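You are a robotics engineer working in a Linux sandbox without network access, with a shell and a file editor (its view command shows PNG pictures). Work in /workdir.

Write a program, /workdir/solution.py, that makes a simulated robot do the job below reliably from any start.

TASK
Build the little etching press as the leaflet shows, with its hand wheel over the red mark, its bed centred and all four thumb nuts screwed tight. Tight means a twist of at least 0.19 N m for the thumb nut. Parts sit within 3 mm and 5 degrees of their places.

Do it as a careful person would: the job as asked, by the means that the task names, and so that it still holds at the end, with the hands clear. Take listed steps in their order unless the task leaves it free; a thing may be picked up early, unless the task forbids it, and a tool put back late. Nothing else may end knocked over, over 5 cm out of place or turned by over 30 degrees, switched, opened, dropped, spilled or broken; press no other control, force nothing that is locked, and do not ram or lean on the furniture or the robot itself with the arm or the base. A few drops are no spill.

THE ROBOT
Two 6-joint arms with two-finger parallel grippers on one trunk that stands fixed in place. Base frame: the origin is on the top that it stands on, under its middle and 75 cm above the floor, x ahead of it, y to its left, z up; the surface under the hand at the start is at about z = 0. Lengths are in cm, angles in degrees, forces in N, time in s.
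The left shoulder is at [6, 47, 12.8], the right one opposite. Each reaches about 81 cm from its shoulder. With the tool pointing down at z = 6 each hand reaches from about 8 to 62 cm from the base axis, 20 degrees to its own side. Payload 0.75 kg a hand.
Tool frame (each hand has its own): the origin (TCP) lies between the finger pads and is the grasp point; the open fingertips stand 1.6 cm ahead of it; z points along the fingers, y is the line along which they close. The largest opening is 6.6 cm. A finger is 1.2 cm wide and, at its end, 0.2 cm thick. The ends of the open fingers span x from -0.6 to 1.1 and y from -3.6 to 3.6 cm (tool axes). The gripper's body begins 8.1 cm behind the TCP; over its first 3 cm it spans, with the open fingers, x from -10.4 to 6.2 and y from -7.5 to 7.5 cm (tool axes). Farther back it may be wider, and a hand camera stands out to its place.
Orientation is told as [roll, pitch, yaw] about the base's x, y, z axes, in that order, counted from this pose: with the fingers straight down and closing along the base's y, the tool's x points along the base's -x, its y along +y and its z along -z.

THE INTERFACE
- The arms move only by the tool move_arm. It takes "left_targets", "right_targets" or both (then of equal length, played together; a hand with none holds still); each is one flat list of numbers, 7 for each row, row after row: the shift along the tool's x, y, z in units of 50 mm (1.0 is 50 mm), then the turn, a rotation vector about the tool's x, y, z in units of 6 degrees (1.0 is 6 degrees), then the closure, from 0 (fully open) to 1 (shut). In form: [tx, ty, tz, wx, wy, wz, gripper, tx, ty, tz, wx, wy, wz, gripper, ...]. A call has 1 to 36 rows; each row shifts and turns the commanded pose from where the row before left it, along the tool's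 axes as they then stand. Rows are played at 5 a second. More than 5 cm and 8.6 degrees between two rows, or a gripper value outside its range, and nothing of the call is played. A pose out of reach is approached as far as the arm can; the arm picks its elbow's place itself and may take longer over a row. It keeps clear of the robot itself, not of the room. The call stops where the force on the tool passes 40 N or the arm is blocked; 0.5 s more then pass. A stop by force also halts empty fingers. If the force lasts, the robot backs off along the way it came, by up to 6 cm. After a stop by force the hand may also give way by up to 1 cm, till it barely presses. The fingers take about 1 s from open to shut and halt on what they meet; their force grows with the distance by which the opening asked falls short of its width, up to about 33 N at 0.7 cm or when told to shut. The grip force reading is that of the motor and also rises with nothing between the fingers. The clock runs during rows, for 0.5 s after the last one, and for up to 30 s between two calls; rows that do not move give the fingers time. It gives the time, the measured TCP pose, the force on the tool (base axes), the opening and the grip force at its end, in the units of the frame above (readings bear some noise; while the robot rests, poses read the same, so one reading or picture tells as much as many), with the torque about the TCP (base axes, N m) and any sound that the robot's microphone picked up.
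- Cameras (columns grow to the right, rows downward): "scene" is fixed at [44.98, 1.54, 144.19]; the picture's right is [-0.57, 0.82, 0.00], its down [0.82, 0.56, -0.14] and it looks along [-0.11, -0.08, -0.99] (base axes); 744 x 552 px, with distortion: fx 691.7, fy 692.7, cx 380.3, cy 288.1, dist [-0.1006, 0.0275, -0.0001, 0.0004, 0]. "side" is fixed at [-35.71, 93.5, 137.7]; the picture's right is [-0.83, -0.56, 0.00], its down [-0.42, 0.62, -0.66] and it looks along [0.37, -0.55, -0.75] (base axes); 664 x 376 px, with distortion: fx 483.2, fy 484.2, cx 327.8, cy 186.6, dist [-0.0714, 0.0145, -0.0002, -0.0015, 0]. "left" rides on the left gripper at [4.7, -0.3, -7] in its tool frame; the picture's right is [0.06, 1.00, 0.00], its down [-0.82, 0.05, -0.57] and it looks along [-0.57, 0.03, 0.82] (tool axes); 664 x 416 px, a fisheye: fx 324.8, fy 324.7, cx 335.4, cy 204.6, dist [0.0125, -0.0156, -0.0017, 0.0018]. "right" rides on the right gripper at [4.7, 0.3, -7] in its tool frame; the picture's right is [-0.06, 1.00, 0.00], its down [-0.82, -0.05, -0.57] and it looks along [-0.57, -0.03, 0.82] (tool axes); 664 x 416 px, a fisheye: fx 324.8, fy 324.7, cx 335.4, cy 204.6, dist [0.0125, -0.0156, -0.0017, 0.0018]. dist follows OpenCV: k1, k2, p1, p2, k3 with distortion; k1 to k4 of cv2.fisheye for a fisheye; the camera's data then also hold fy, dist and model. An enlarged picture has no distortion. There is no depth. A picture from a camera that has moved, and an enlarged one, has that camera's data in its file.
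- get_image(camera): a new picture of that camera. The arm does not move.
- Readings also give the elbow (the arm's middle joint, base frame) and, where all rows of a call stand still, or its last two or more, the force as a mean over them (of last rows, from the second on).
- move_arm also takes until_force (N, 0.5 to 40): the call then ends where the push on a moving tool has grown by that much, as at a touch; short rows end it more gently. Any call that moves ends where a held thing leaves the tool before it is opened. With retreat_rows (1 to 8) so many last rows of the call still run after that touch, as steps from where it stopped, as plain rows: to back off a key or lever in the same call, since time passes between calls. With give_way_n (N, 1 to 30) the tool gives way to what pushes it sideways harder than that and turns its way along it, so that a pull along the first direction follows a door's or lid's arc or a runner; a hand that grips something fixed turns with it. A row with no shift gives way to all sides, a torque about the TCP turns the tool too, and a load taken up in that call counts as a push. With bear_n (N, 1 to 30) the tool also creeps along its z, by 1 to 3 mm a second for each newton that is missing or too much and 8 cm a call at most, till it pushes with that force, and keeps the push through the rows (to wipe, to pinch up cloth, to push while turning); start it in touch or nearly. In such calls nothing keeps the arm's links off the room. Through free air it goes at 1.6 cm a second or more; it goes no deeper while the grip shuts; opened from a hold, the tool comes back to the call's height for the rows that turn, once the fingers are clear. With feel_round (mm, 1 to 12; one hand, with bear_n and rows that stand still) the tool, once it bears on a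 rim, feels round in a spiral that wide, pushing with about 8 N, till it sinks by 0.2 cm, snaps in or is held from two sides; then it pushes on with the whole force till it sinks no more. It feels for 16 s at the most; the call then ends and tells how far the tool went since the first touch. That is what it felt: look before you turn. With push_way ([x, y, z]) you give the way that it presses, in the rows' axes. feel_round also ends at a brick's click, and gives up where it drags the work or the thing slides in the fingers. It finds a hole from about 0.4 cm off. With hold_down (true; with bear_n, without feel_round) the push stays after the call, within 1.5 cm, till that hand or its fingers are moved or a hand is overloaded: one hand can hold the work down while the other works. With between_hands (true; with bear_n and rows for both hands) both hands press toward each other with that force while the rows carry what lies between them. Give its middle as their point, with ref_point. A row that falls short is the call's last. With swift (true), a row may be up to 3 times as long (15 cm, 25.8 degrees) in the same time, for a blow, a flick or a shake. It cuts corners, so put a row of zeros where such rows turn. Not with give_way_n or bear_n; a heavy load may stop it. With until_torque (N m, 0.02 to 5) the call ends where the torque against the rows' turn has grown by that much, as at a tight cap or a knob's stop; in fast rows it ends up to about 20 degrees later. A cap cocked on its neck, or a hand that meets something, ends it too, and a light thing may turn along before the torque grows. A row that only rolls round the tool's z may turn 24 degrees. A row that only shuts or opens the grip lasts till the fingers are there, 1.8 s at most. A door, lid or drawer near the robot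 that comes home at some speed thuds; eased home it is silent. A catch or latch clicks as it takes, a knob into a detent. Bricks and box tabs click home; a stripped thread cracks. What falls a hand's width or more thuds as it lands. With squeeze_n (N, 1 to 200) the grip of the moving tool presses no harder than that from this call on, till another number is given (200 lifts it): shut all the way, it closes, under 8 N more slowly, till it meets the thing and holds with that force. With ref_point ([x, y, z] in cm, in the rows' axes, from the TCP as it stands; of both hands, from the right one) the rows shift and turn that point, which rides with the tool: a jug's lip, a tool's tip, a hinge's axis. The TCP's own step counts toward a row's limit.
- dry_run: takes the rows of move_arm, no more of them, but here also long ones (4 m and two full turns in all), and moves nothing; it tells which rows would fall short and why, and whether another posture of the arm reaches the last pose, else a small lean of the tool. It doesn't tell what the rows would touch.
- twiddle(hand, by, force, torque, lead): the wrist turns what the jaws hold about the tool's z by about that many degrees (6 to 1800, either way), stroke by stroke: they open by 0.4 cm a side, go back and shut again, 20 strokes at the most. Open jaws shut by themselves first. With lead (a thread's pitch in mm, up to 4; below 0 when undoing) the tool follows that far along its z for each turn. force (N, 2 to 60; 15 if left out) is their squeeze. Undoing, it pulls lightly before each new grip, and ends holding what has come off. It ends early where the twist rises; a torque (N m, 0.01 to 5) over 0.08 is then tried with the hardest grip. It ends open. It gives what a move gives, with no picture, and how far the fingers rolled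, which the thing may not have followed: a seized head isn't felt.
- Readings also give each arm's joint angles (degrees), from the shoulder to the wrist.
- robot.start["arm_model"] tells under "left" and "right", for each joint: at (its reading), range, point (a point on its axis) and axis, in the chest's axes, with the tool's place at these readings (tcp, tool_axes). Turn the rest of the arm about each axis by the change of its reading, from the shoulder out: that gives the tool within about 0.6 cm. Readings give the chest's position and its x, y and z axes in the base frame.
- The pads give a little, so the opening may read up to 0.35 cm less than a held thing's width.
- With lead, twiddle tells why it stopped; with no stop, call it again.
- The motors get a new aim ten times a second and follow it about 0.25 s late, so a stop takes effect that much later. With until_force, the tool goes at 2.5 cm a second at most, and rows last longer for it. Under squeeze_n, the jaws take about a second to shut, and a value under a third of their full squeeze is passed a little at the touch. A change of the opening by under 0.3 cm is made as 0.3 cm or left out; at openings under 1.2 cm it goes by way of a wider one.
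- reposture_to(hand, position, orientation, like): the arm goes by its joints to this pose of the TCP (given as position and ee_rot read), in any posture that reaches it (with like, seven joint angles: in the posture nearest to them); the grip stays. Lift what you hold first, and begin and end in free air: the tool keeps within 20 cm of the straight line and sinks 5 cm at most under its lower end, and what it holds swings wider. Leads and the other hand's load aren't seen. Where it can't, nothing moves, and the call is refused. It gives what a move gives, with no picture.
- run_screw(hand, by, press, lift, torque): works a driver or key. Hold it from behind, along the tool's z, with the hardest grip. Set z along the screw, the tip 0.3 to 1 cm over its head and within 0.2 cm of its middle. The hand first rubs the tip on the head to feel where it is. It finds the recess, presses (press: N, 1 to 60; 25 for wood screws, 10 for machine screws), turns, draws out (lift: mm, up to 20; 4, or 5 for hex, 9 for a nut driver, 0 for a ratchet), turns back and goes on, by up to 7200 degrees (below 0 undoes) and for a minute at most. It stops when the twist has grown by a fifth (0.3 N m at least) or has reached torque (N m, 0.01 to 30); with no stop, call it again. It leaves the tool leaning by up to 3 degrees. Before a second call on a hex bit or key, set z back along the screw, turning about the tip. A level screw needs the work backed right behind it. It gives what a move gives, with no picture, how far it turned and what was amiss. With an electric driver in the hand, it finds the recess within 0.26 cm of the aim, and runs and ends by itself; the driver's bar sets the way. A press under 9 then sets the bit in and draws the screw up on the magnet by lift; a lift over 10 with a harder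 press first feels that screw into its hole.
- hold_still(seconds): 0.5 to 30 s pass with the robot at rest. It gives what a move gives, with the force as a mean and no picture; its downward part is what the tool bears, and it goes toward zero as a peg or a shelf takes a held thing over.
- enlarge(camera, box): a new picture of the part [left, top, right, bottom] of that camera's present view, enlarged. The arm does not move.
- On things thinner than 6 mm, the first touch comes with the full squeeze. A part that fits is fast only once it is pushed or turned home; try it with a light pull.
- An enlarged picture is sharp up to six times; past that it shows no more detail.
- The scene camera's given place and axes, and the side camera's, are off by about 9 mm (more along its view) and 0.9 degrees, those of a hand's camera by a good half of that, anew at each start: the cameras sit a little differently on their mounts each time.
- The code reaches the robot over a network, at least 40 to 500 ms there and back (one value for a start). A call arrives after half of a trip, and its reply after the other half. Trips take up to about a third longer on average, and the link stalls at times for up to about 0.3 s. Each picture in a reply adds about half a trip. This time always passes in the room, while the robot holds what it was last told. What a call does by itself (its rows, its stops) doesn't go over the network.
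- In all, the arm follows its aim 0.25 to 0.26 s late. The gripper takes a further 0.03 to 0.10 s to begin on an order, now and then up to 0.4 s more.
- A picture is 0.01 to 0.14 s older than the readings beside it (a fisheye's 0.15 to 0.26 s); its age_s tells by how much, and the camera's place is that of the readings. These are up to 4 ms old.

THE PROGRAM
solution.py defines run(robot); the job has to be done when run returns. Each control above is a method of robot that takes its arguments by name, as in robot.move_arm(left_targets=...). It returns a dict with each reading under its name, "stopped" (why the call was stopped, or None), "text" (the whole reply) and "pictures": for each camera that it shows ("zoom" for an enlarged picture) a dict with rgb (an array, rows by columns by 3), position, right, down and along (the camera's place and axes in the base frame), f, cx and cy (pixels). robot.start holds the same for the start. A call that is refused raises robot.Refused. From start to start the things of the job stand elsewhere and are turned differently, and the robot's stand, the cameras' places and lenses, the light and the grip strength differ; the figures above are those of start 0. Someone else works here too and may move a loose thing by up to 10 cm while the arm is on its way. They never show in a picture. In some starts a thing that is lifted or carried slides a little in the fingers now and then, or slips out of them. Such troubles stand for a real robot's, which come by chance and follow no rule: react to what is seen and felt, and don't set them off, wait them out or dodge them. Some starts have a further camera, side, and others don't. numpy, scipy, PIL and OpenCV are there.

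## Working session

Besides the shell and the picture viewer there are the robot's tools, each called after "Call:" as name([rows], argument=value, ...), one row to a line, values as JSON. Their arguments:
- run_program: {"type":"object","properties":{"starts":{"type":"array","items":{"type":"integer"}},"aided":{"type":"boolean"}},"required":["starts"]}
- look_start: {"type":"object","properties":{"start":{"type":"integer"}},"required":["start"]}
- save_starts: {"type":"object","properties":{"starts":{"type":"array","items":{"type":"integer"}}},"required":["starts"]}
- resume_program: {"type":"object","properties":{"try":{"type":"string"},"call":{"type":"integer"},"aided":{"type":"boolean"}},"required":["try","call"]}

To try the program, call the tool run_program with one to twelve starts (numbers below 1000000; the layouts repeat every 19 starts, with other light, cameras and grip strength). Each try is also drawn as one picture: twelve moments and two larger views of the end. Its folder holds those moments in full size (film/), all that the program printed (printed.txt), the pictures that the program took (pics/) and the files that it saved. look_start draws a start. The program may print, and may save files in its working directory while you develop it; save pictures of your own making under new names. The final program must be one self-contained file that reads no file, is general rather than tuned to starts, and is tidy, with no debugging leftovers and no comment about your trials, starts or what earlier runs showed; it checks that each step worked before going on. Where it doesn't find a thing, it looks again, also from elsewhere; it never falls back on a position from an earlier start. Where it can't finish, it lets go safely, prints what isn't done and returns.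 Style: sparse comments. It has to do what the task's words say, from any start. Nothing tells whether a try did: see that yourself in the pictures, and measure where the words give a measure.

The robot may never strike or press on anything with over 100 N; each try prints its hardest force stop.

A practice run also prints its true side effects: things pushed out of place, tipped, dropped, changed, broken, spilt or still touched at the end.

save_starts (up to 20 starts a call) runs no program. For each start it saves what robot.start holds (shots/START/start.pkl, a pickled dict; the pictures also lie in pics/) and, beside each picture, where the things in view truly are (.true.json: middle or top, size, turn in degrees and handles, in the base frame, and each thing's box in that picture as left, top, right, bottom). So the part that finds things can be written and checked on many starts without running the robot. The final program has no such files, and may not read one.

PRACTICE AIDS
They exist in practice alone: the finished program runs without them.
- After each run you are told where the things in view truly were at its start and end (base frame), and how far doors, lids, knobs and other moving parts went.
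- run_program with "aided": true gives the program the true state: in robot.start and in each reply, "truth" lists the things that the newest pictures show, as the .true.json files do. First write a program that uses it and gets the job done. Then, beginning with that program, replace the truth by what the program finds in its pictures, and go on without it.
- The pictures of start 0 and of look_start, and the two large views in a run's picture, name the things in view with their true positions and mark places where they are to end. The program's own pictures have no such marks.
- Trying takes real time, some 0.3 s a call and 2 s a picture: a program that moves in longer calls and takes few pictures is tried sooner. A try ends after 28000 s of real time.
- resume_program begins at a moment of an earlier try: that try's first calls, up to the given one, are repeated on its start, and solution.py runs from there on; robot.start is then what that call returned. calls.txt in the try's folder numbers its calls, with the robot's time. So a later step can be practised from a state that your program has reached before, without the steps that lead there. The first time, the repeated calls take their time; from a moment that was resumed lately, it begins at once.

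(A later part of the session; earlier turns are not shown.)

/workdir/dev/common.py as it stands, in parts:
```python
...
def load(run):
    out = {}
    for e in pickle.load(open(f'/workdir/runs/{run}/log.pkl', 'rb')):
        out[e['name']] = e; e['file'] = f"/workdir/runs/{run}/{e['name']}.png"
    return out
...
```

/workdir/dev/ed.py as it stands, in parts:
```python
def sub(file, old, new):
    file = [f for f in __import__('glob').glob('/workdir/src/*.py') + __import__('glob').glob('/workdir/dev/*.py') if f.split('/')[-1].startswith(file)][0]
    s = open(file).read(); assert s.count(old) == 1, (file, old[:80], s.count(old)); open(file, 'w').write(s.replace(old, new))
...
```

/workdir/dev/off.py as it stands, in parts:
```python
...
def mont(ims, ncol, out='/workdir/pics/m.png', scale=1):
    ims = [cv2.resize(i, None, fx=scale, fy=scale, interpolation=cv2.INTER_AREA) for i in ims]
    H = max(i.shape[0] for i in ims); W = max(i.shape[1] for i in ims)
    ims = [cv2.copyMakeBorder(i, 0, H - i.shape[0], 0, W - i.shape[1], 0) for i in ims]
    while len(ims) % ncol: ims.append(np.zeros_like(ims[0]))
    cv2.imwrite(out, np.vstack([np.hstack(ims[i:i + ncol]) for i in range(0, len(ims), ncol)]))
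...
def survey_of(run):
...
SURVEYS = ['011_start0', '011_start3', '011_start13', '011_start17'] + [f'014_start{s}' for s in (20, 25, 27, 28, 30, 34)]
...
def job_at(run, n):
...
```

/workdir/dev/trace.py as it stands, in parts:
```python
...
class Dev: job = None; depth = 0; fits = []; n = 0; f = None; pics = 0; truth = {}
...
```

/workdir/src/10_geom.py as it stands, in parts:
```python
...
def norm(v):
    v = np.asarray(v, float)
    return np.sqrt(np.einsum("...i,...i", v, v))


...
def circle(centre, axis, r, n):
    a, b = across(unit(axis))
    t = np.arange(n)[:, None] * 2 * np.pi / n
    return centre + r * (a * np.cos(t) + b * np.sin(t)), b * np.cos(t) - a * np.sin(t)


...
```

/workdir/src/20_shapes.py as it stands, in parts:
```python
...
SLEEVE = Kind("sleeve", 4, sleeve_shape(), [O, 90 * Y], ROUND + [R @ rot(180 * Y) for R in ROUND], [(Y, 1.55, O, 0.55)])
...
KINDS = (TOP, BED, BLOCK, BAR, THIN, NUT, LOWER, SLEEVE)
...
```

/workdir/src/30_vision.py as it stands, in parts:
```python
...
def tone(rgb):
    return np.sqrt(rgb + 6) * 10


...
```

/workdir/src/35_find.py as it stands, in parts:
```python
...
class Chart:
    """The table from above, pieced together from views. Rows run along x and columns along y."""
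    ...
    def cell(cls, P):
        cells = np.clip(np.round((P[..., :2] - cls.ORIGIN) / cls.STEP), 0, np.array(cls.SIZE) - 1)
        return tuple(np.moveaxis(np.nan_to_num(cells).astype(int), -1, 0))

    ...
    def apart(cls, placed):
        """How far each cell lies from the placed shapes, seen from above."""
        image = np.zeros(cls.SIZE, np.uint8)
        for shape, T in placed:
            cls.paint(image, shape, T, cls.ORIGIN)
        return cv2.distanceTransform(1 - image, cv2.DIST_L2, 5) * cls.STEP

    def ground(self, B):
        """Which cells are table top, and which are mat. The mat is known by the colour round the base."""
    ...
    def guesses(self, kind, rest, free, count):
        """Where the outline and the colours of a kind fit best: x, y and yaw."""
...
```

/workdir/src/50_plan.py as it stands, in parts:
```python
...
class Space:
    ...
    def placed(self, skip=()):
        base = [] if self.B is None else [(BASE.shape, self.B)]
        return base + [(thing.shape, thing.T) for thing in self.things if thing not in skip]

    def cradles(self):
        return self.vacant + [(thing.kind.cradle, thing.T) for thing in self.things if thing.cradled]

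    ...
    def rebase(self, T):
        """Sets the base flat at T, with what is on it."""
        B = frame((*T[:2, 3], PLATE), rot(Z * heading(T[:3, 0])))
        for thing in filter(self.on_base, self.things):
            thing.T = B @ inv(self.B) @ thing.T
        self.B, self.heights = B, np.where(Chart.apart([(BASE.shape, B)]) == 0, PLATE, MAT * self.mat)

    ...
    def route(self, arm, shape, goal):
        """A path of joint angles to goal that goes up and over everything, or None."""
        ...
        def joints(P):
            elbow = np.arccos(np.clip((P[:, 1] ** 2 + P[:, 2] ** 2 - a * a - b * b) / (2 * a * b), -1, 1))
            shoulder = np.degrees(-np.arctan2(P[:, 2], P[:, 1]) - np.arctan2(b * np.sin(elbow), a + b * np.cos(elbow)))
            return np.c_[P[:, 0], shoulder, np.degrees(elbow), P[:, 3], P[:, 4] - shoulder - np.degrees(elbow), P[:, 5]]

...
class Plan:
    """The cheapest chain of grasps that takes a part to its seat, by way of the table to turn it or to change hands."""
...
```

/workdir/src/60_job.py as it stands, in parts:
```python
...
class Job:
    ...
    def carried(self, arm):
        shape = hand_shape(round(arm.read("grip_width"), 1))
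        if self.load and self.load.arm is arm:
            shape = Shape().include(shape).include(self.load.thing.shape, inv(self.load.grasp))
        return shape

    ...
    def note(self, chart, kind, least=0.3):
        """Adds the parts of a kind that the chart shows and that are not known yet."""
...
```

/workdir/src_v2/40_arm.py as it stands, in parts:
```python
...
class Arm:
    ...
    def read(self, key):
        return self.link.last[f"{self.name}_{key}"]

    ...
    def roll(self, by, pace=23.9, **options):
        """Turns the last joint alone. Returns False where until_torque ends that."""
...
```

```bash
cd /workdir && cat dev/trace.py dev/off.py dev/det2.py dev/plan2.py dev/build.py dev/ed.py dev/lg.sh
```

```text
import pickle, time, traceback
np.set_printoptions(precision=2, suppress=True, linewidth=220)
class Dev: job = None; depth = 0; fits = []; n = 0; f = None; pics = 0; truth = {}
def log(*a):
    if Dev.f is None: Dev.f = open('log.txt', 'w')
    print(f"{Dev.job.link.last['clock'] if Dev.job else 0:6.0f} c{Dev.n}", ' ' * Dev.depth, *a, file=Dev.f, flush=True)
def pose_s(T): return f"{T[:3, 3]} yaw{heading(T[:3, 0]):.0f} tilt{angle(T[:3, 2], Z):.1f}"
_fit = Fit.__init__
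def fit_init(self, *a, **k): _fit(self, *a, **k); Dev.fits.append(self)
Fit.__init__ = fit_init
import resource
_call = Link.call
def call(self, control, **k):
    r = _call(self, control, **k); Dev.n += 1
    if r.get('stopped') or any('out of reach' in key for key in r): log('STOP', control, (r.get('stopped') or '')[:150], [(key, str(r[key])[:150]) for key in r if 'reach' in key])
    for t in r.get('truth') or []: Dev.truth.setdefault(t['name'], []).append((Dev.n, t))
    for key in r:
        if 'sound' in key or 'heard' in key: log('SOUND', r[key])
    return r
Link.call = call
def draw(v, fits):
    im = np.ascontiguousarray(v.rgb[..., ::-1]).copy()
    for f in fits:
        t = Trace(v, f.shape, f.T, f.T[:3, 3], f.others, f.x[-1] * f.SWELL)
        if len(t.uv) > 3:
            for u, o, s in zip(t.uv, *t.measure(3)): cv2.circle(im, tuple((u * 16).round().astype(int)), 20, (0, 255, 0) if s > .4 and abs(o) < 1 else (255, 0, 255), -1, cv2.LINE_AA, 4)
    return im
def pack(v): return dict(png=cv2.imencode('.png', v.rgb)[1], T=v.T, f=v.f, c=v.c, dist=v.dist, fisheye=v.fisheye, blind=[(s.hull[:, 1].__abs__().min() * 2, T) for s, T in v.blind])
def kind_of(shape): return ([k.name for k in KINDS + (BASE,) if k.shape is shape] + [k.name + '+' for k in KINDS if k.cradled and k.cradled.shape is shape] + ['notch' if shape is NOTCH else 'press'])[0]
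def report(tag, fits):
    best = {}
    for f in fits:
        if f.shape not in best or f.score > best[f.shape].score: best[f.shape] = f
    for s, f in best.items(): log(f'  fit {kind_of(s)} {f.score:.2f} n{f.count} d{gap(f.T, f.start)} s{f.x[-1] * 4:.0f} all', *[f'{g.score:.2f}' for g in fits if g.shape is s][:14])
    views = max((f.views for f in fits), key=len, default=[])
    if views:
        name = f'v{Dev.n:04d}_{tag}'
        cv2.imwrite(name + '.jpg', np.vstack([draw(v, best.values()) for v in views[:2]]))
        pickle.dump(dict(views=[pack(v) for v in views], fits=[dict(kind=kind_of(f.shape), T=f.T, start=f.start, score=f.score, others=[(kind_of(s), T) for s, T in f.others if any(k.shape is s for k in KINDS + (BASE,))]) for f in best.values()]), open(name + '.pkl', 'wb'))
def wrap(cls, name, before=None, after=None, fits=False):
    inner = getattr(cls, name)
    def outer(self, *a, **k):
        if before: log(name, before(self, *a, **k))
        n = len(Dev.fits); Dev.depth += 1
        try: r = inner(self, *a, **k)
        except Exception as e: log(name, 'RAISED', repr(e)); raise
        finally: Dev.depth -= 1
        if fits: report(name, Dev.fits[n:]); del Dev.fits[n:]
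        if after: log(name, '->', after(self, r, *a, **k))
        return r
    setattr(cls, name, outer)
NAMES = {'bearing block': BLOCK, 'lower press roller': LOWER, 'thin bed roller': THIN, 'spacer sleeve': SLEEVE, 'press bed': BED, 'top press roller': TOP, 'bridge bar': BAR, 'thumb nut': NUT}
def true(job, thing, T=None):
    T = thing.T if T is None else T; base = [v[-1][1] for k, v in Dev.truth.items() if 'base' in k]
    ts = [t for k, v in Dev.truth.items() if NAMES.get(k) is thing.kind for n, t in v if n > Dev.n - 3]
    if not ts or not base: return ''
    c = apply(T, (thing.shape.hull.min(0) + thing.shape.hull.max(0)) / 2); off = np.r_[job.space.B[:2, 3] - base[0]['centre'][:2], 0]
    t = min(ts, key=lambda t: norm(t['centre'] + off - c)); d = t['centre'] + off - c
    return f" TRUE {d.round(1)} t{t.get('tilt')}" if norm(d) < 4 else ''
def mv(m): return f"{m.arm.name} ({m.pose[0, 3]:.1f},{m.pose[1, 3]:.1f},{m.pose[2, 3]:.1f}) l{angle(m.hover[:3, 2], -Z):.0f} e{m.arm.body.joints(m.hover)[0, 2]:.0f} r{m.rise:.2f} o{m.opening}"
_job = Job.__init__
def job_init(self, robot):
    Dev.start = dict(robot.start, pictures={k: dict(v, rgb=np.zeros_like(v['rgb'])[:, :, :1].astype(np.uint8).copy()) for k, v in robot.start['pictures'].items() if k in ('left', 'right')})
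    _job(self, robot); Dev.job = self
Job.__init__ = job_init
def save(job):
    sp = job.space; Dev.fits.clear()
    d = dict(last={k: v for k, v in job.link.last.items() if k != 'pictures'}, start=Dev.start, n=Dev.n,
        arms=[dict(x=a.body.x, sightings=a.body.sightings, **{k: getattr(a, k) for k in ('closure', 'order', 'aim', 'way', 'bias')}) for a in job.arms],
        out=[a in job.out for a in job.arms], space={k: getattr(sp, k) for k in ('B', 'outer', 'far')}, table=np.packbits(sp.table), heights=np.round(sp.heights * 10).astype(np.uint8),
        things=[(t.kind.name, t.T, t.seated, t.cradled) for t in sp.things], cradles=[([k.name for k in KINDS if k.cradle is s][0], T) for s, T in sp.vacant], tight=[s.tight for s in job.seats],
        seats=[sp.things.index(s.thing) if s.thing else None for s in job.seats],
        load=job.load and (job.arms.index(job.load.arm), job.load.thing.kind.name, job.load.grasp, job.load.width))
    pickle.dump(d, open(f'ck{Dev.n:04d}.pkl', 'wb'))
def restore(robot, file):
    d = pickle.load(open(file, 'rb')); K = {k.name: k for k in KINDS}
    class Old: start = d['start']
    job = Job(Old); sp = job.space; Dev.start = d['start']; Dev.n = d['n']
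    job.link.robot = robot; job.link.last.update(d['last']); job.link.last.update({k: v for k, v in robot.start.items() if k != 'pictures'})
    for a, e in zip(job.arms, d['arms']): a.body.set(e.pop('x')); a.body.sightings = e.pop('sightings'); a.__dict__.update(e)
    job.out = {a for a, o in zip(job.arms, d['out']) if o}; sp.__dict__.update(d['space'])
    sp.table = np.unpackbits(d['table']).reshape(Chart.SIZE) > 0; sp.heights = d['heights'] / 10; sp.mat = sp.heights > 0
    for name, T, seated, *c in d['things']: sp.things.append(Thing(K[name], T, *c)); sp.things[-1].seated = seated
    sp.vacant = [(K[n].cradle, T) for n, T in d['cradles']]
    for s, t in zip(job.seats, d.get('tight', [])): s.tight = t
    for s, i in zip(job.seats, d['seats']): s.thing = None if i is None else sp.things[i]
    if d['load']: i, name, g, w = d['load']; job.load = Load(job.arms[i], Thing(K[name], frame()), g, w)
    return job
wrap(Job, 'fill', lambda s, seat: (save(s), f'======== {seat.kind.name} {seat.T[:3, 3]} cpu{time.process_time():.0f} MB{resource.getrusage(0).ru_maxrss >> 10}')[1])
wrap(Job, 'calibrate', None, lambda s, r, arm: f'{arm.name} {len(r)} views x {arm.body.x} B {pose_s(s.space.B)}')
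wrap(Job, 'spot_base', None, lambda s, r, v: (Dev.fits.clear(), r and f'{r.score:.2f} n{r.count}')[1])
wrap(Job, 'measure', None, lambda s, r, arm, t, p: f'{t.kind.name} {r[1] - (t.kind is NUT) * NUT_SEAT * Z} yaw {heading(t.T[:3, 0]) % 30:.0f}', True)
wrap(Job, 'tighten', lambda s, seat: (save(s), '-------- tighten')[1])
wrap(Job, 'centre_bed', lambda s: (save(s), '-------- bed')[1])
wrap(Job, 'set_aside', lambda s, seat: 'ASIDE')
wrap(Job, 'finish', lambda s: '')
wrap(Arm, 'roll', None, lambda s, r, by, *a, **k: f'{by:.0f} {r} j6 {s.q[5]:.1f} w {s.read("grip_width")} F {s.read("wrist_force")} {s.read("ft_torque")}')
wrap(Job, 'survey', None, lambda s, r, *a, **k: len(r))
wrap(Job, 'search', lambda s, kind, near=None: f'SEARCH {kind.name} {near}')
wrap(Job, 'back_off', lambda s, arm: f'BACK {arm.name}')
wrap(Job, 'go'); wrap(Job, 'examine', lambda s, t: 'EXAMINE')
wrap(Job, 'refind', None, lambda s, r, arm, t: pose_s(t.T) + true(s, t), True)
wrap(Job, 'inspect', None, lambda s, r: f'{r is not None} held {inv(s.load.grasp)[:3, 3]} w{s.load.arm.read("grip_width")}', True)
wrap(Space, 'rebase', lambda s, T: f'REBASE {pose_s(T)}')
wrap(Job, 'base_seen', None, lambda s, r, arm, v: gap(r @ s.space.B @ frame(10 * Z), s.space.B @ frame(10 * Z)), True)
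wrap(Job, 'check_seat', None, lambda s, r, arm, t, seat: f'{"SEATED" if t.seated else "NOT SEATED"} {(inv(s.space.B) @ t.T)[:3, 3] - seat.T[:3, 3]}' + true(s, t), True)
wrap(Job, 'pick', lambda s, m: mv(m), lambda s, r, m: f'{"ok" if s.load else "MISSED"} w{m.arm.read("grip_width")}')
wrap(Job, 'put_down', lambda s, m: mv(m))
wrap(Job, 'insert', lambda s, m, e: mv(m), lambda s, r, m, e: 'in' if r else 'BLOCKED')
wrap(Arm, 'glide', None, lambda s, r, T, *a, **k: f'z{T[2, 3]:.2f} miss {gap(T, s.pose)} F{np.array(s.read("wrist_force"))}')
wrap(Plan, '__init__', None, lambda s, r, *a: f'plan {s.cost:.1f} ' + ' | '.join(mv(m) for m in s.moves))
_find = Chart.find
def find(self, kind, count, area, heights, known, hint=None):
    n = len(Dev.fits); r = _find(self, kind, count, area, heights, known, hint)
    if hint is None:
        rest = max([f.score for f in Dev.fits[n:] if all(norm(f.T[:2, 3] - g.T[:2, 3]) > 2 for g in r)] + [0])
        log('find', kind.name, f'next {rest:.2f}', *[f'| {f.worth:.2f} {pose_s(f.T)}' for f in r]); del Dev.fits[n:]
        im = self.rgb[..., ::-1].astype(np.uint8).copy(); im[~area] //= 3
        for m, c in ((heights > 0, (255, 0, 0)), (self.apart(list(known) + [(kind.shape, f.T) for f in r]) == 0, (0, 0, 255))): cv2.drawContours(im, cv2.findContours(m.astype(np.uint8), cv2.RETR_LIST, cv2.CHAIN_APPROX_NONE)[0], -1, c, 1)
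        cv2.imwrite(f'chart{Dev.n:04d}.jpg', im[::-1, ::-1])
    return r
Chart.find = find
_run = run
RESUME = None
def resumed(robot):
    job = restore(robot, RESUME)
    try:
        for seat in job.seats:
            if not seat.thing: job.fill(seat); fresh = True
            else: fresh = False
            if seat.kind is NUT and not seat.tight: job.tighten(seat)
            if seat.kind is BED and fresh or seat is job.seats[-1]: job.centre_bed()
    except (Unfinished, Stopped) as e: log('UNFINISHED', e); print('UNFINISHED', e)
    job.finish()
def run(robot):
    try: (resumed if RESUME else _run)(robot)
    except Exception: log(traceback.format_exc()); print('CRASH', traceback.format_exc()[-600:])
    log('END', time.process_time())
import pickle, sys, time, glob
for f in sorted(glob.glob('/workdir/src/*.py')): exec(compile(open(f).read(), f, 'exec'))
np.set_printoptions(precision=2, suppress=True, linewidth=200)
def mkview(e, file):
    T = e['T']
    v = View(dict(rgb=cv2.imread(file)[..., ::-1], position=T[:3, 3], right=T[:3, 0], down=T[:3, 1], along=T[:3, 2], f=e['f'][0], fy=e['f'][1], cx=e['c'][0], cy=e['c'][1], dist=e['dist'], model='fisheye' if e['fisheye'] else None))
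    if e.get('mount') is not None: v.blind = [(finger_shape(e.get('w', OPEN)), inv(e['mount']))]
    return v
def load8(run):
    D = pickle.load(open(f'/workdir/runs/{run}/log.pkl', 'rb'))
    return D, {e['name']: (e, mkview(e, f"/workdir/runs/{run}/{e['name']}.png")) for e in D['log'] if 'T' in e}
def bgr(v, scale=1): return cv2.resize(np.ascontiguousarray(v.rgb[..., ::-1]), None, fx=scale, fy=scale, interpolation=cv2.INTER_CUBIC)
def overlay(v, shape, T, others=(), scale=1, im=None, r=20):
    if im is None: im = bgr(v, scale)
    t = Trace(v, shape, T, T[:3, 3], others)
    if len(t.uv) < 4: return im
    o, s = t.measure(3)
    for u, oo, ss in zip(t.uv, o, s):
        cv2.circle(im, tuple((((u + .5) * scale - .5) * 16).round().astype(int)), r, (0, 255, 0) if ss > .4 and abs(oo) < 1 else (255, 0, 255), -1, cv2.LINE_AA, 4)
    return im
def mont(ims, ncol, out='/workdir/pics/m.png', scale=1):
    ims = [cv2.resize(i, None, fx=scale, fy=scale, interpolation=cv2.INTER_AREA) for i in ims]
    H = max(i.shape[0] for i in ims); W = max(i.shape[1] for i in ims)
    ims = [cv2.copyMakeBorder(i, 0, H - i.shape[0], 0, W - i.shape[1], 0) for i in ims]
    while len(ims) % ncol: ims.append(np.zeros_like(ims[0]))
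    cv2.imwrite(out, np.vstack([np.hstack(ims[i:i + ncol]) for i in range(0, len(ims), ncol)]))
import json, os, re
def jview(f):
    d = json.load(open(f[:-4] + '.json')); d['rgb'] = cv2.imread(f)[..., ::-1]; return View(d)
def unpack(e):
    T = e['T']
    v = View(dict(rgb=cv2.imdecode(e['png'], 1), position=T[:3, 3], right=T[:3, 0], down=T[:3, 1], along=T[:3, 2], f=e['f'][0], fy=e['f'][1], cx=e['c'][0], cy=e['c'][1], dist=e['dist'], model='fisheye' if e['fisheye'] else None))
    v.blind = [(finger_shape(round(w, 1)), T) for w, T in e['blind']]
    return v
NAMES = {'bearing block': BLOCK, 'lower press roller': LOWER, 'thin bed roller': THIN, 'spacer sleeve': SLEEVE, 'press bed': BED, 'top press roller': TOP, 'bridge bar': BAR, 'thumb nut': NUT}
def layout(s):
    out = []
    for f in glob.glob(f'/workdir/shots/{s % 19}/**/*.true.json', recursive=True):
        d = json.load(open(f)); d = d if isinstance(d, list) else d.get('things', d)
        for t in d:
            if t['name'] in NAMES and all(norm(np.subtract(t['centre'], u['centre'])) > .5 for u in out): out.append(t)
    return out
def old_job(run, ck=None):
    d = pickle.load(open(ck or sorted(glob.glob(f'/workdir/runs/{run}/ck*.pkl'))[0], 'rb'))
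    class Old: start = d['start']
    job = Job(Old)
    for a, e in zip(job.arms, d['arms']): a.body.set(e['x'])
    job.space.B = d['space']['B']
    return job, d
def survey_of(run):
    job, d = old_job(run); s = int(run.split('start')[1])
    n = sum('get_image' in l for l in open(f'/workdir/runs/{run}/calls.txt').readlines()[:d['n']])
    views = []
    for f in [f for f in sorted(glob.glob(f'/workdir/runs/{run}/pics/*.png')) if '/000_' not in f][:n]:
        v = jview(f); arm = job.arms['right' in f]
        v.q = inverse(shifted(v.T @ inv(arm.body.stated), -arm.shoulder), arm.lengths)[0]
        views.append(arm.mount(v, v.q))
    truth = layout(s); low = [t for t in truth if t['name'].startswith('lower')][0]['centre']
    M = job.space.B @ inv(frame((round(low[0] - 32.85) + 27.85, low[1] - 18.5, 2)))
    return job, views, [(NAMES[t['name']], apply(M, t['centre']), t.get('tilt', 0)) for t in truth]
SURVEYS = ['011_start0', '011_start3', '011_start13', '011_start17'] + [f'014_start{s}' for s in (20, 25, 27, 28, 30, 34)]
def picmap(run):
    calls = [int(l.split()[0]) for l in open(f'/workdir/runs/{run}/calls.txt') if l.split()[-1] in ('enlarge', 'get_image')]
    files = sorted((f for f in glob.glob(f'/workdir/runs/{run}/pics/*.png') if '/000_' not in f), key=lambda f: int(os.path.basename(f).split('_')[0]))
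    return dict(zip(calls[::-1], files[::-1]))
def job_at(run, n):
    class R: pass
    g = {}
    src = open('/workdir/dev/trace.py').read(); src = src[src.index('def restore'):src.index("wrap(Job, 'fill'")]
    class Dev: pass
    env = dict(globals(), Dev=Dev); exec(src, env)
    R.start = {}
    return env['restore'](R, f'/workdir/runs/{run}/ck{n:04d}.pkl')
exec(open('/workdir/dev/off.py').read())
from multiprocessing import Pool
def one(run):
    job, views, truth = survey_of(run); sp = job.space; t0 = time.process_time(); out = []
    chart = Chart(views)
    F0 = Chart.find; got = {}
    def find(self, kind, count, *a, **k): r = F0(self, kind, count, *a, **k); got[kind.name] = got.get(kind.name, ([], []))[0] + r, []; return r
    Chart.find = find
    job.stock(chart)
    Chart.find = F0
    for kind in KINDS:
        fits, rej = got[kind.name]; s = ''
        want = [t for t in truth if t[0] is kind]
        for f in fits:
            c = apply(f.T, (kind.shape.hull.min(0) + kind.shape.hull.max(0)) / 2)
            d, t = min(((norm(c - t[1]), t) for t in want), key=lambda x: x[0])
            tilt = angle(f.T[:3, 2], Z); tilt = min(tilt, 180 - tilt) if kind in (SLEEVE, BAR, BED) else tilt
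            bad = d > 0.6 and not (kind is NUT and d > 2 or kind is SLEEVE and len(want) < 4 and d > 2) or not kind.cradle and d < 2 and abs(tilt - t[2]) > 15
            s += f' {f.worth:.2f}' + (f'!{d:.1f}@{c.round(0)}t{tilt:.0f}' if bad else '')
        out.append(f'{kind.name[:3]}{s}' + ' MISS' * (kind.count - len(fits)) + (f'({max(rej):.2f})' if rej else ''))
    im = chart.rgb[..., ::-1].astype(np.uint8).copy(); im[~sp.table] //= 3
    for m, c in ((sp.heights > 0, (255, 0, 0)), (chart.apart(sp.placed() + sp.cradles()) == 0, (0, 0, 255))): cv2.drawContours(im, cv2.findContours(m.astype(np.uint8), cv2.RETR_LIST, cv2.CHAIN_APPROX_NONE)[0], -1, c, 1)
    cv2.imwrite(f'/workdir/pics/det_{run}.png', im[::-1, ::-1])
    return f'{run} {time.process_time() - t0:.0f}s ' + ' | '.join(out)
with Pool(2) as p:
    for line in p.imap(one, sys.argv[1:] or SURVEYS): print(line, flush=True)
exec(open('/workdir/dev/off.py').read())
for run in sys.argv[1:]:
    job, views, truth = survey_of(run); sp = job.space; t0 = time.process_time()
    job.stock(Chart(views)); print(run, len(sp.things), f'{time.process_time() - t0:.0f}s')
    for seat in job.seats:
        t0 = time.process_time()
        things = [t for t in sp.things if t.kind is seat.kind and not t.seated]
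        if not things: print('  NONE', seat.kind.name); continue
        p = Plan(sp, seat, things, None, [])
        if not p.moves: print('  NO PLAN', seat.kind.name, [t.T[:3, 3] for t in things]); continue
        m = p.moves[0]; t = m.stop.thing
        if seat.kind is SLEEVE or p.cost > 9: print(f'  {seat.kind.name} {p.cost:.1f} {time.process_time() - t0:.1f}s r{norm((t.T[:3, 3] - m.arm.shoulder)[:2]):.1f}', *[f"| {m.arm.name[0]} ({m.pose[0, 3]:.0f},{m.pose[1, 3]:.0f}) l{angle(m.hover[:3, 2], -Z):.0f} r{m.rise:.2f}" for m in p.moves])
        sp.take(t); sp.things.append(t); t.T = p.moves[-1].pose; t.seated = True
import glob, sys
files = sorted(glob.glob('/workdir/src/*.py'))
extra = sys.argv[1:]
if extra and extra[0].startswith('--upto='):
    n = extra.pop(0)[7:]; files = [f for f in files if f.split('/')[-1][:2] <= n]
open('/workdir/solution.py', 'w').write('\n'.join(open(f).read().rstrip('\n') + '\n' for f in files + extra))
compile(open('/workdir/solution.py').read(), 'solution.py', 'exec')
def sub(file, old, new):
    file = [f for f in __import__('glob').glob('/workdir/src/*.py') + __import__('glob').glob('/workdir/dev/*.py') if f.split('/')[-1].startswith(file)][0]
    s = open(file).read(); assert s.count(old) == 1, (file, old[:80], s.count(old)); open(file, 'w').write(s.replace(old, new))
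def cut(file, start, end, new):
    file = [f for f in __import__('glob').glob('/workdir/src/*.py') + __import__('glob').glob('/workdir/dev/*.py') if f.split('/')[-1].startswith(file)][0]
    s = open(file).read(); assert s.count(start) == 1, (file, start, s.count(start)); i = s.index(start); j = s.index(end, i) if end else len(s); open(file, 'w').write(s[:i] + new + s[j:])
#!/bin/bash
# lg.sh run from to [all]
f=/workdir/runs/$1/log.txt
if [ -z "$4" ]; then pat="glide ->\|roll ->\|base_seen ->\|fit base\|spot_base"; else pat="XXXX"; fi
awk -v a=$2 -v b=$3 '{c=substr($2,2)+0; if (c>=a && c<=b) print}' $f | grep -v "$pat" | sed 's/__init__ -> //; s/stopped in //; s/  */ /g' | cut -c1-${W:-175}
```

```bash
cd /workdir && cat > dev/sl1.py <<'EOF'
exec(open('/workdir/dev/off.py').read())
def odd(rgb):
    t = np.clip(tone(rgb) * 1.5, 0, 255).astype(np.uint8)
    back = cv2.medianBlur(t, int(4.2 / Chart.STEP) | 1).astype(np.float32)
    d = t - back
    d = d - 0.6 * d.mean(2, keepdims=True)
    return norm(d).astype(np.float32)
ims = []
for run in SURVEYS:
    job, views, truth = survey_of(run); sp = job.space
    chart = Chart(views); sp.table, sp.mat = chart.ground(sp.B); sp.rebase(sp.B)
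    pickle.dump((chart.rgb, sp.table & chart.clear, [(k.name, c, t) for k, c, t in truth], sp.B), open(f'/workdir/pics/chart_{run}.pkl', 'wb'))
    o = odd(chart.rgb)
    for k, c, t in truth:
        if k is SLEEVE:
            i, j = Chart.cell(c); w = np.s_[max(i - 20, 0):i + 20, max(j - 20, 0):j + 20]
            ims += [cv2.resize(np.vstack([chart.rgb[w][..., ::-1].clip(0, 255), np.dstack([o[w] * 12] * 3).clip(0, 255)]).astype(np.uint8), (80, 160))]
mont(ims, 12)
EOF
time python3 dev/sl1.py
```

```text
real	0m11.599s
user	0m11.450s
sys	0m0.216s
```

View /workdir/pics/m.png

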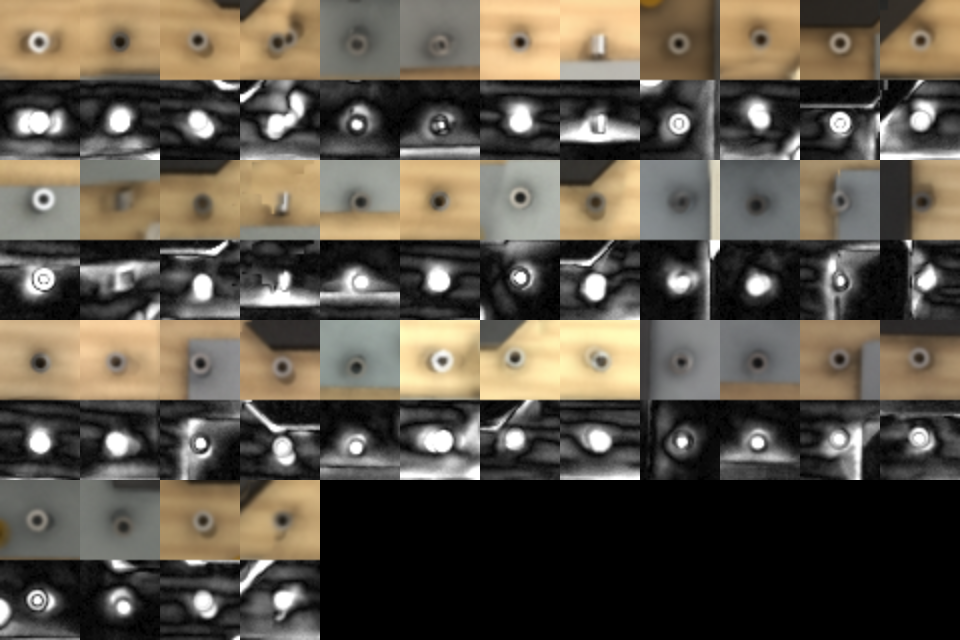

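```bash
cd /workdir && cat > dev/sl2.py <<'EOF'
exec(open('/workdir/dev/off.py').read())
from multiprocessing import Pool
def one(run):
    job, views, truth = survey_of(run); sp = job.space
    chart = Chart(views); sp.table, sp.mat = chart.ground(sp.B); sp.rebase(sp.B)
    for k in KINDS[:-1]: job.note(chart, k)
    free = sp.table & chart.clear & (chart.grid[..., 0] > -1) & (chart.apart(sp.placed() + sp.cradles()) > 0.3)
    g = [chart.guesses(SLEEVE, r, free, 15) for r in SLEEVE.rests]
    pickle.dump((chart.rgb, free, [(c, t) for k, c, t in truth if k is SLEEVE], g), open(f'/workdir/pics/chart_{run}.pkl', 'wb'))
runs = SURVEYS + [f'017_start{s}' for s in (0, 1, 2, 4, 6, 9, 13, 17)]
def safe(r):
    try: one(r)
    except Exception as e: print(r, repr(e))
with Pool(2) as p: p.map(safe, runs)
EOF
time python3 dev/sl2.py
cat > dev/sl3.py <<'EOF'
exec(open('/workdir/dev/off.py').read())
def blobs(rgb, free, count, R=1.7, k=1, chroma=0.5):
    t = tone(rgb); t = t - chroma * t.mean(2, keepdims=True)
    ring = np.round(circle(O, Z, R / Chart.STEP, 12)[0][:, :2]).astype(int)
    d = np.sort([norm(t - np.roll(t, tuple(s), (0, 1))) for s in ring], 0)[k]
    best = cv2.GaussianBlur(np.float32(np.minimum(d, 8) * free), (0, 0), 0.45 / Chart.STEP) * free
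    found = []
    for _ in range(count):
        i, j = np.unravel_index(best.argmax(), best.shape); found.append((*Chart.grid[i, j, :2], best[i, j])); cv2.circle(best, (int(j), int(i)), 9, 0, -1)
    return np.array(found)
for f in sorted(glob.glob('/workdir/pics/chart_*.pkl')):
    rgb, free, truth, g = pickle.load(open(f, 'rb'))
    def rank(G, c):
        d = norm(np.array(G)[:, :2] - c[:2]); i = np.flatnonzero(d < 0.8)
        return f'{i[0]:2d}/{d[i[0]]:.1f}' if len(i) else ' -    '
    B = [blobs(rgb, free, 30), blobs(rgb, free, 30, k=0), blobs(rgb, free, 30, chroma=0.7)]
    print(f[20:-4].ljust(12), ' | '.join(' '.join(rank(G, c) for c, t in truth) for G in g + B))
EOF
time python3 dev/sl3.py
```

```text
011_start0    1/0.2  0/0.1  2/0.1  3/0.5 |  1/0.3  0/0.1  2/0.4  5/0.5 |  1/0.5  4/0.1  0/0.4  2/0.4 |  1/0.3  2/0.1  0/0.2  3/0.2 |  0/0.3  3/0.1  1/0.2  2/0.2
011_start13   1/0.1  3/0.4  0/0.1  2/0.1 |  1/0.1  3/0.6  0/0.1  2/0.1 |  8/0.1  2/0.6  6/0.2  1/0.4 |  3/0.1  0/0.6  4/0.2  1/0.2 |  3/0.1  0/0.6  4/0.2  2/0.2
011_start17   0/0.5  3/0.4  1/0.3  -     |  0/0.3  5/0.4  1/0.4  -     |  9/0.4 10/0.5  2/0.6 27/0.5 |  2/0.1 10/0.7  0/0.6 11/0.5 |  5/0.1  7/0.5  0/0.4 13/0.5
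011_start3    1/0.4  3/0.3  0/0.1  2/0.4 |  3/0.6  5/0.5  0/0.2  1/0.4 |  -      -      0/0.1  -     | 28/0.3  -      0/0.1 18/0.4 |  -      -      0/0.1  5/0.2
014_start20   2/0.3  0/0.4  1/0.3  3/0.4 |  3/0.3  0/0.3  2/0.3  1/0.6 |  2/0.6  0/0.3  -      3/0.5 |  1/0.4  0/0.2  8/0.3  2/0.4 |  3/0.4  0/0.3 18/0.3  1/0.4
014_start25   2/0.2  0/0.3  3/0.3  1/0.3 |  2/0.2  0/0.3  4/0.3  1/0.3 | 21/0.1  4/0.3 11/0.7  2/0.4 | 11/0.2  1/0.3  6/0.4  2/0.1 | 16/0.1  3/0.4  9/0.8  2/0.4
014_start27   0/0.2  2/0.3  3/0.3  1/0.5 |  0/0.2  1/0.5  2/0.3  3/0.8 |  3/0.2  0/0.2  -      1/0.5 |  1/0.1  0/0.3 10/0.3  2/0.5 |  1/0.1  0/0.2 16/0.3  2/0.5
014_start28   2/0.7  0/0.1  3/0.7  1/0.2 |  3/0.7  0/0.1  4/0.5  1/0.3 | 10/0.7  0/0.2  -      3/0.2 |  7/0.6  0/0.2  2/0.7  1/0.2 | 11/0.6  0/0.2  2/0.7  1/0.2
014_start30   3/0.4  2/0.2  1/0.2  0/0.2 |  4/0.6  3/0.2  2/0.2  0/0.2 |  -     13/0.2  5/0.2  1/0.2 | 25/0.2  7/0.2  2/0.3  0/0.2 |  -      9/0.2  4/0.2  0/0.2
014_start34   0/0.4  3/0.4  1/0.2  2/0.4 |  0/0.2  3/0.1  2/0.4  1/0.4 | 13/0.2  9/0.1  1/0.4  3/0.4 |  6/0.2  8/0.1  0/0.4  1/0.2 | 11/0.2 10/0.3  1/0.4  3/0.2
017_start0    1/0.0  0/0.1  3/0.2  2/0.2 |  1/0.1  0/0.1  5/0.3  2/0.1 |  0/0.2  4/0.1  2/0.3  1/0.1 |  0/0.0  3/0.1  1/0.3  2/0.1 |  0/0.2  3/0.1  1/0.3  2/0.1
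017_start1    1/0.2  0/0.3  2/0.1  3/0.3 |  1/0.2  0/0.3  3/0.4  2/0.2 |  -      0/0.1  9/0.4  3/0.7 |  -      0/0.1  2/0.4  9/0.8 | 13/0.2  0/0.1  7/0.2  5/0.7
017_start13   1/0.2  3/0.4  0/0.2  2/0.0 |  1/0.2  3/0.5  0/0.3  2/0.0 |  6/0.2  1/0.5  5/0.1  2/0.4 |  3/0.2  0/0.5  4/0.2  1/0.2 |  3/0.2  1/0.4  4/0.1  2/0.2
017_start17   0/0.5  6/0.4  1/0.3  2/0.6 |  0/0.5 11/0.3  1/0.4  3/0.4 |  8/0.1  9/0.5  1/0.6 24/0.6 |  3/0.1  8/0.7  0/0.4 12/0.6 |  5/0.1  9/0.2  0/0.4  -    
017_start2    1/0.5  0/0.2  3/0.2  2/0.5 |  0/0.5  1/0.2  3/0.4  2/0.5 |  0/0.1  2/0.3  4/0.4  -     |  2/0.1  0/0.2  1/0.4  3/0.8 |  3/0.2  0/0.3  2/0.4  4/0.7
017_start4    3/0.1  2/0.3  0/0.1  1/0.0 |  3/0.2  2/0.3  0/0.4  1/0.2 |  3/0.0  -      1/0.1  0/0.2 |  2/0.0  7/0.4  1/0.1  0/0.2 |  2/0.0 14/0.2  1/0.1  0/0.2
017_start6    1/0.4  0/0.2  3/0.1  2/0.1 |  1/0.2  0/0.2  3/0.1  2/0.2 |  6/0.0  5/0.2  1/0.3  9/0.7 |  5/0.0  1/0.2  3/0.3  0/0.5 |  6/0.0  5/0.2  3/0.3  1/0.5
017_start9    0/0.0  1/0.2  2/0.3  3/0.1 |  0/0.1  2/0.2  1/0.6  3/0.6 |  2/0.2  1/0.2  3/0.3  0/0.7 |  2/0.2  1/0.2  3/0.2  0/0.5 |  2/0.2  1/0.2  3/0.3  0/0.5
real	3m53.455s
user	7m36.622s
sys	0m0.774s

real	0m6.521s
user	0m5.481s
sys	0m1.218s
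```

```bash
cd /workdir && python3 - <<'EOF'
exec(open('dev/ed.py').read())
sub('trace', "base = [v[-1][1] for k, v in Dev.truth.items() if 'base' in k]", "base = [(round(c[0] - 32.85) + 27.85, c[1] - 18.5) for k, v in Dev.truth.items() if k.startswith('lower') for c in [v[0][1]['centre']]]")
sub('trace', "base[0]['centre'][:2]", "base[0]")
EOF
python3 dev/build.py dev/trace.py && (time python3 dev/plan2.py 011_start3 017_start17) 2>&1 | cut -c1-200 &
cd /workdir; cat > dev/rt1.py <<'EOF'
exec(open('/workdir/dev/off.py').read())
job = job_at('017_start4', 337); sp = job.space
for seat in job.seats:
    if seat.thing: continue
    things = [t for t in sp.things if t.kind is seat.kind and not t.seated]
    p = Plan(sp, seat, things, None, [])
    t0 = time.process_time()
    m = p.moves[0]
    r = sp.route(m.arm, job.carried(m.arm), m.arm.body.joints(m.hover)[0])
    print(seat.kind.name, round(p.cost, 1), None if r is None else len(r), round(time.process_time() - t0, 1))
EOF
python3 dev/rt1.py; wait
```

```text
sleeve 2.7 67 0.1
sleeve 2.9 65 0.0
bed 2.7 47 0.0
bearing block 4.2 25 0.0
bearing block 2.0 46 0.0
top roller 0.9 59 0.0
bridge bar 4.9 30 0.0
bridge bar 2.0 52 0.0
thumb nut 1.4 45 0.0
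thumb nut 1.3 45 0.0
thumb nut 1.3 45 0.0
thumb nut 2.5 25 0.0
011_start3 19 32s
  sleeve 1.3 1.8s r44.9 | r (48,-30) l0 r0.00 | r (29,-6) l0 r0.35
  sleeve 2.4 1.1s r20.6 | r (21,-33) l9 r0.05 | r (29,4) l9 r0.35
  sleeve 3.4 0.7s r15.3 | r (7,-32) l18 r0.11 | r (35,-6) l18 r0.10
  sleeve 3.2 1.5s r60.1 | l (46,2) l9 r0.05 | l (35,4) l9 r0.10
017_start17 19 38s
  sleeve 1.3 1.1s r22.8 | r (23,-32) l0 r0.00 | r (29,-11) l0 r0.35
  sleeve 11.6 0.7s r16.5 | r (20,-38) l45 r0.10 | r (29,-1) l45 r0.10
  sleeve 14.7 2.6s r48.2 | r (51,-29) l0 r0.00 | r (8,-12) l0 r0.00 | r (8,-12) l54 r0.09 | r (35,-11) l36 r0.10
  NO PLAN sleeve [array([ 19.05, -43.7 ,   0.8 ])]
  bed 9.6 0.6s r39.6 | r (34,-19) l9 r0.00 | r (14,0) l9 r0.00 | r (14,0) l0 r0.00 | r (32,-6) l0 r0.35
  bearing block 20.9 0.8s r39.5 | l (44,37) l45 r0.03 | l (18,9) l45 r0.00 | l (18,9) l54 r0.00 | l (32,-1) l36 r0.10

real	1m30.910s
user	1m30.623s
sys	0m0.231s
```

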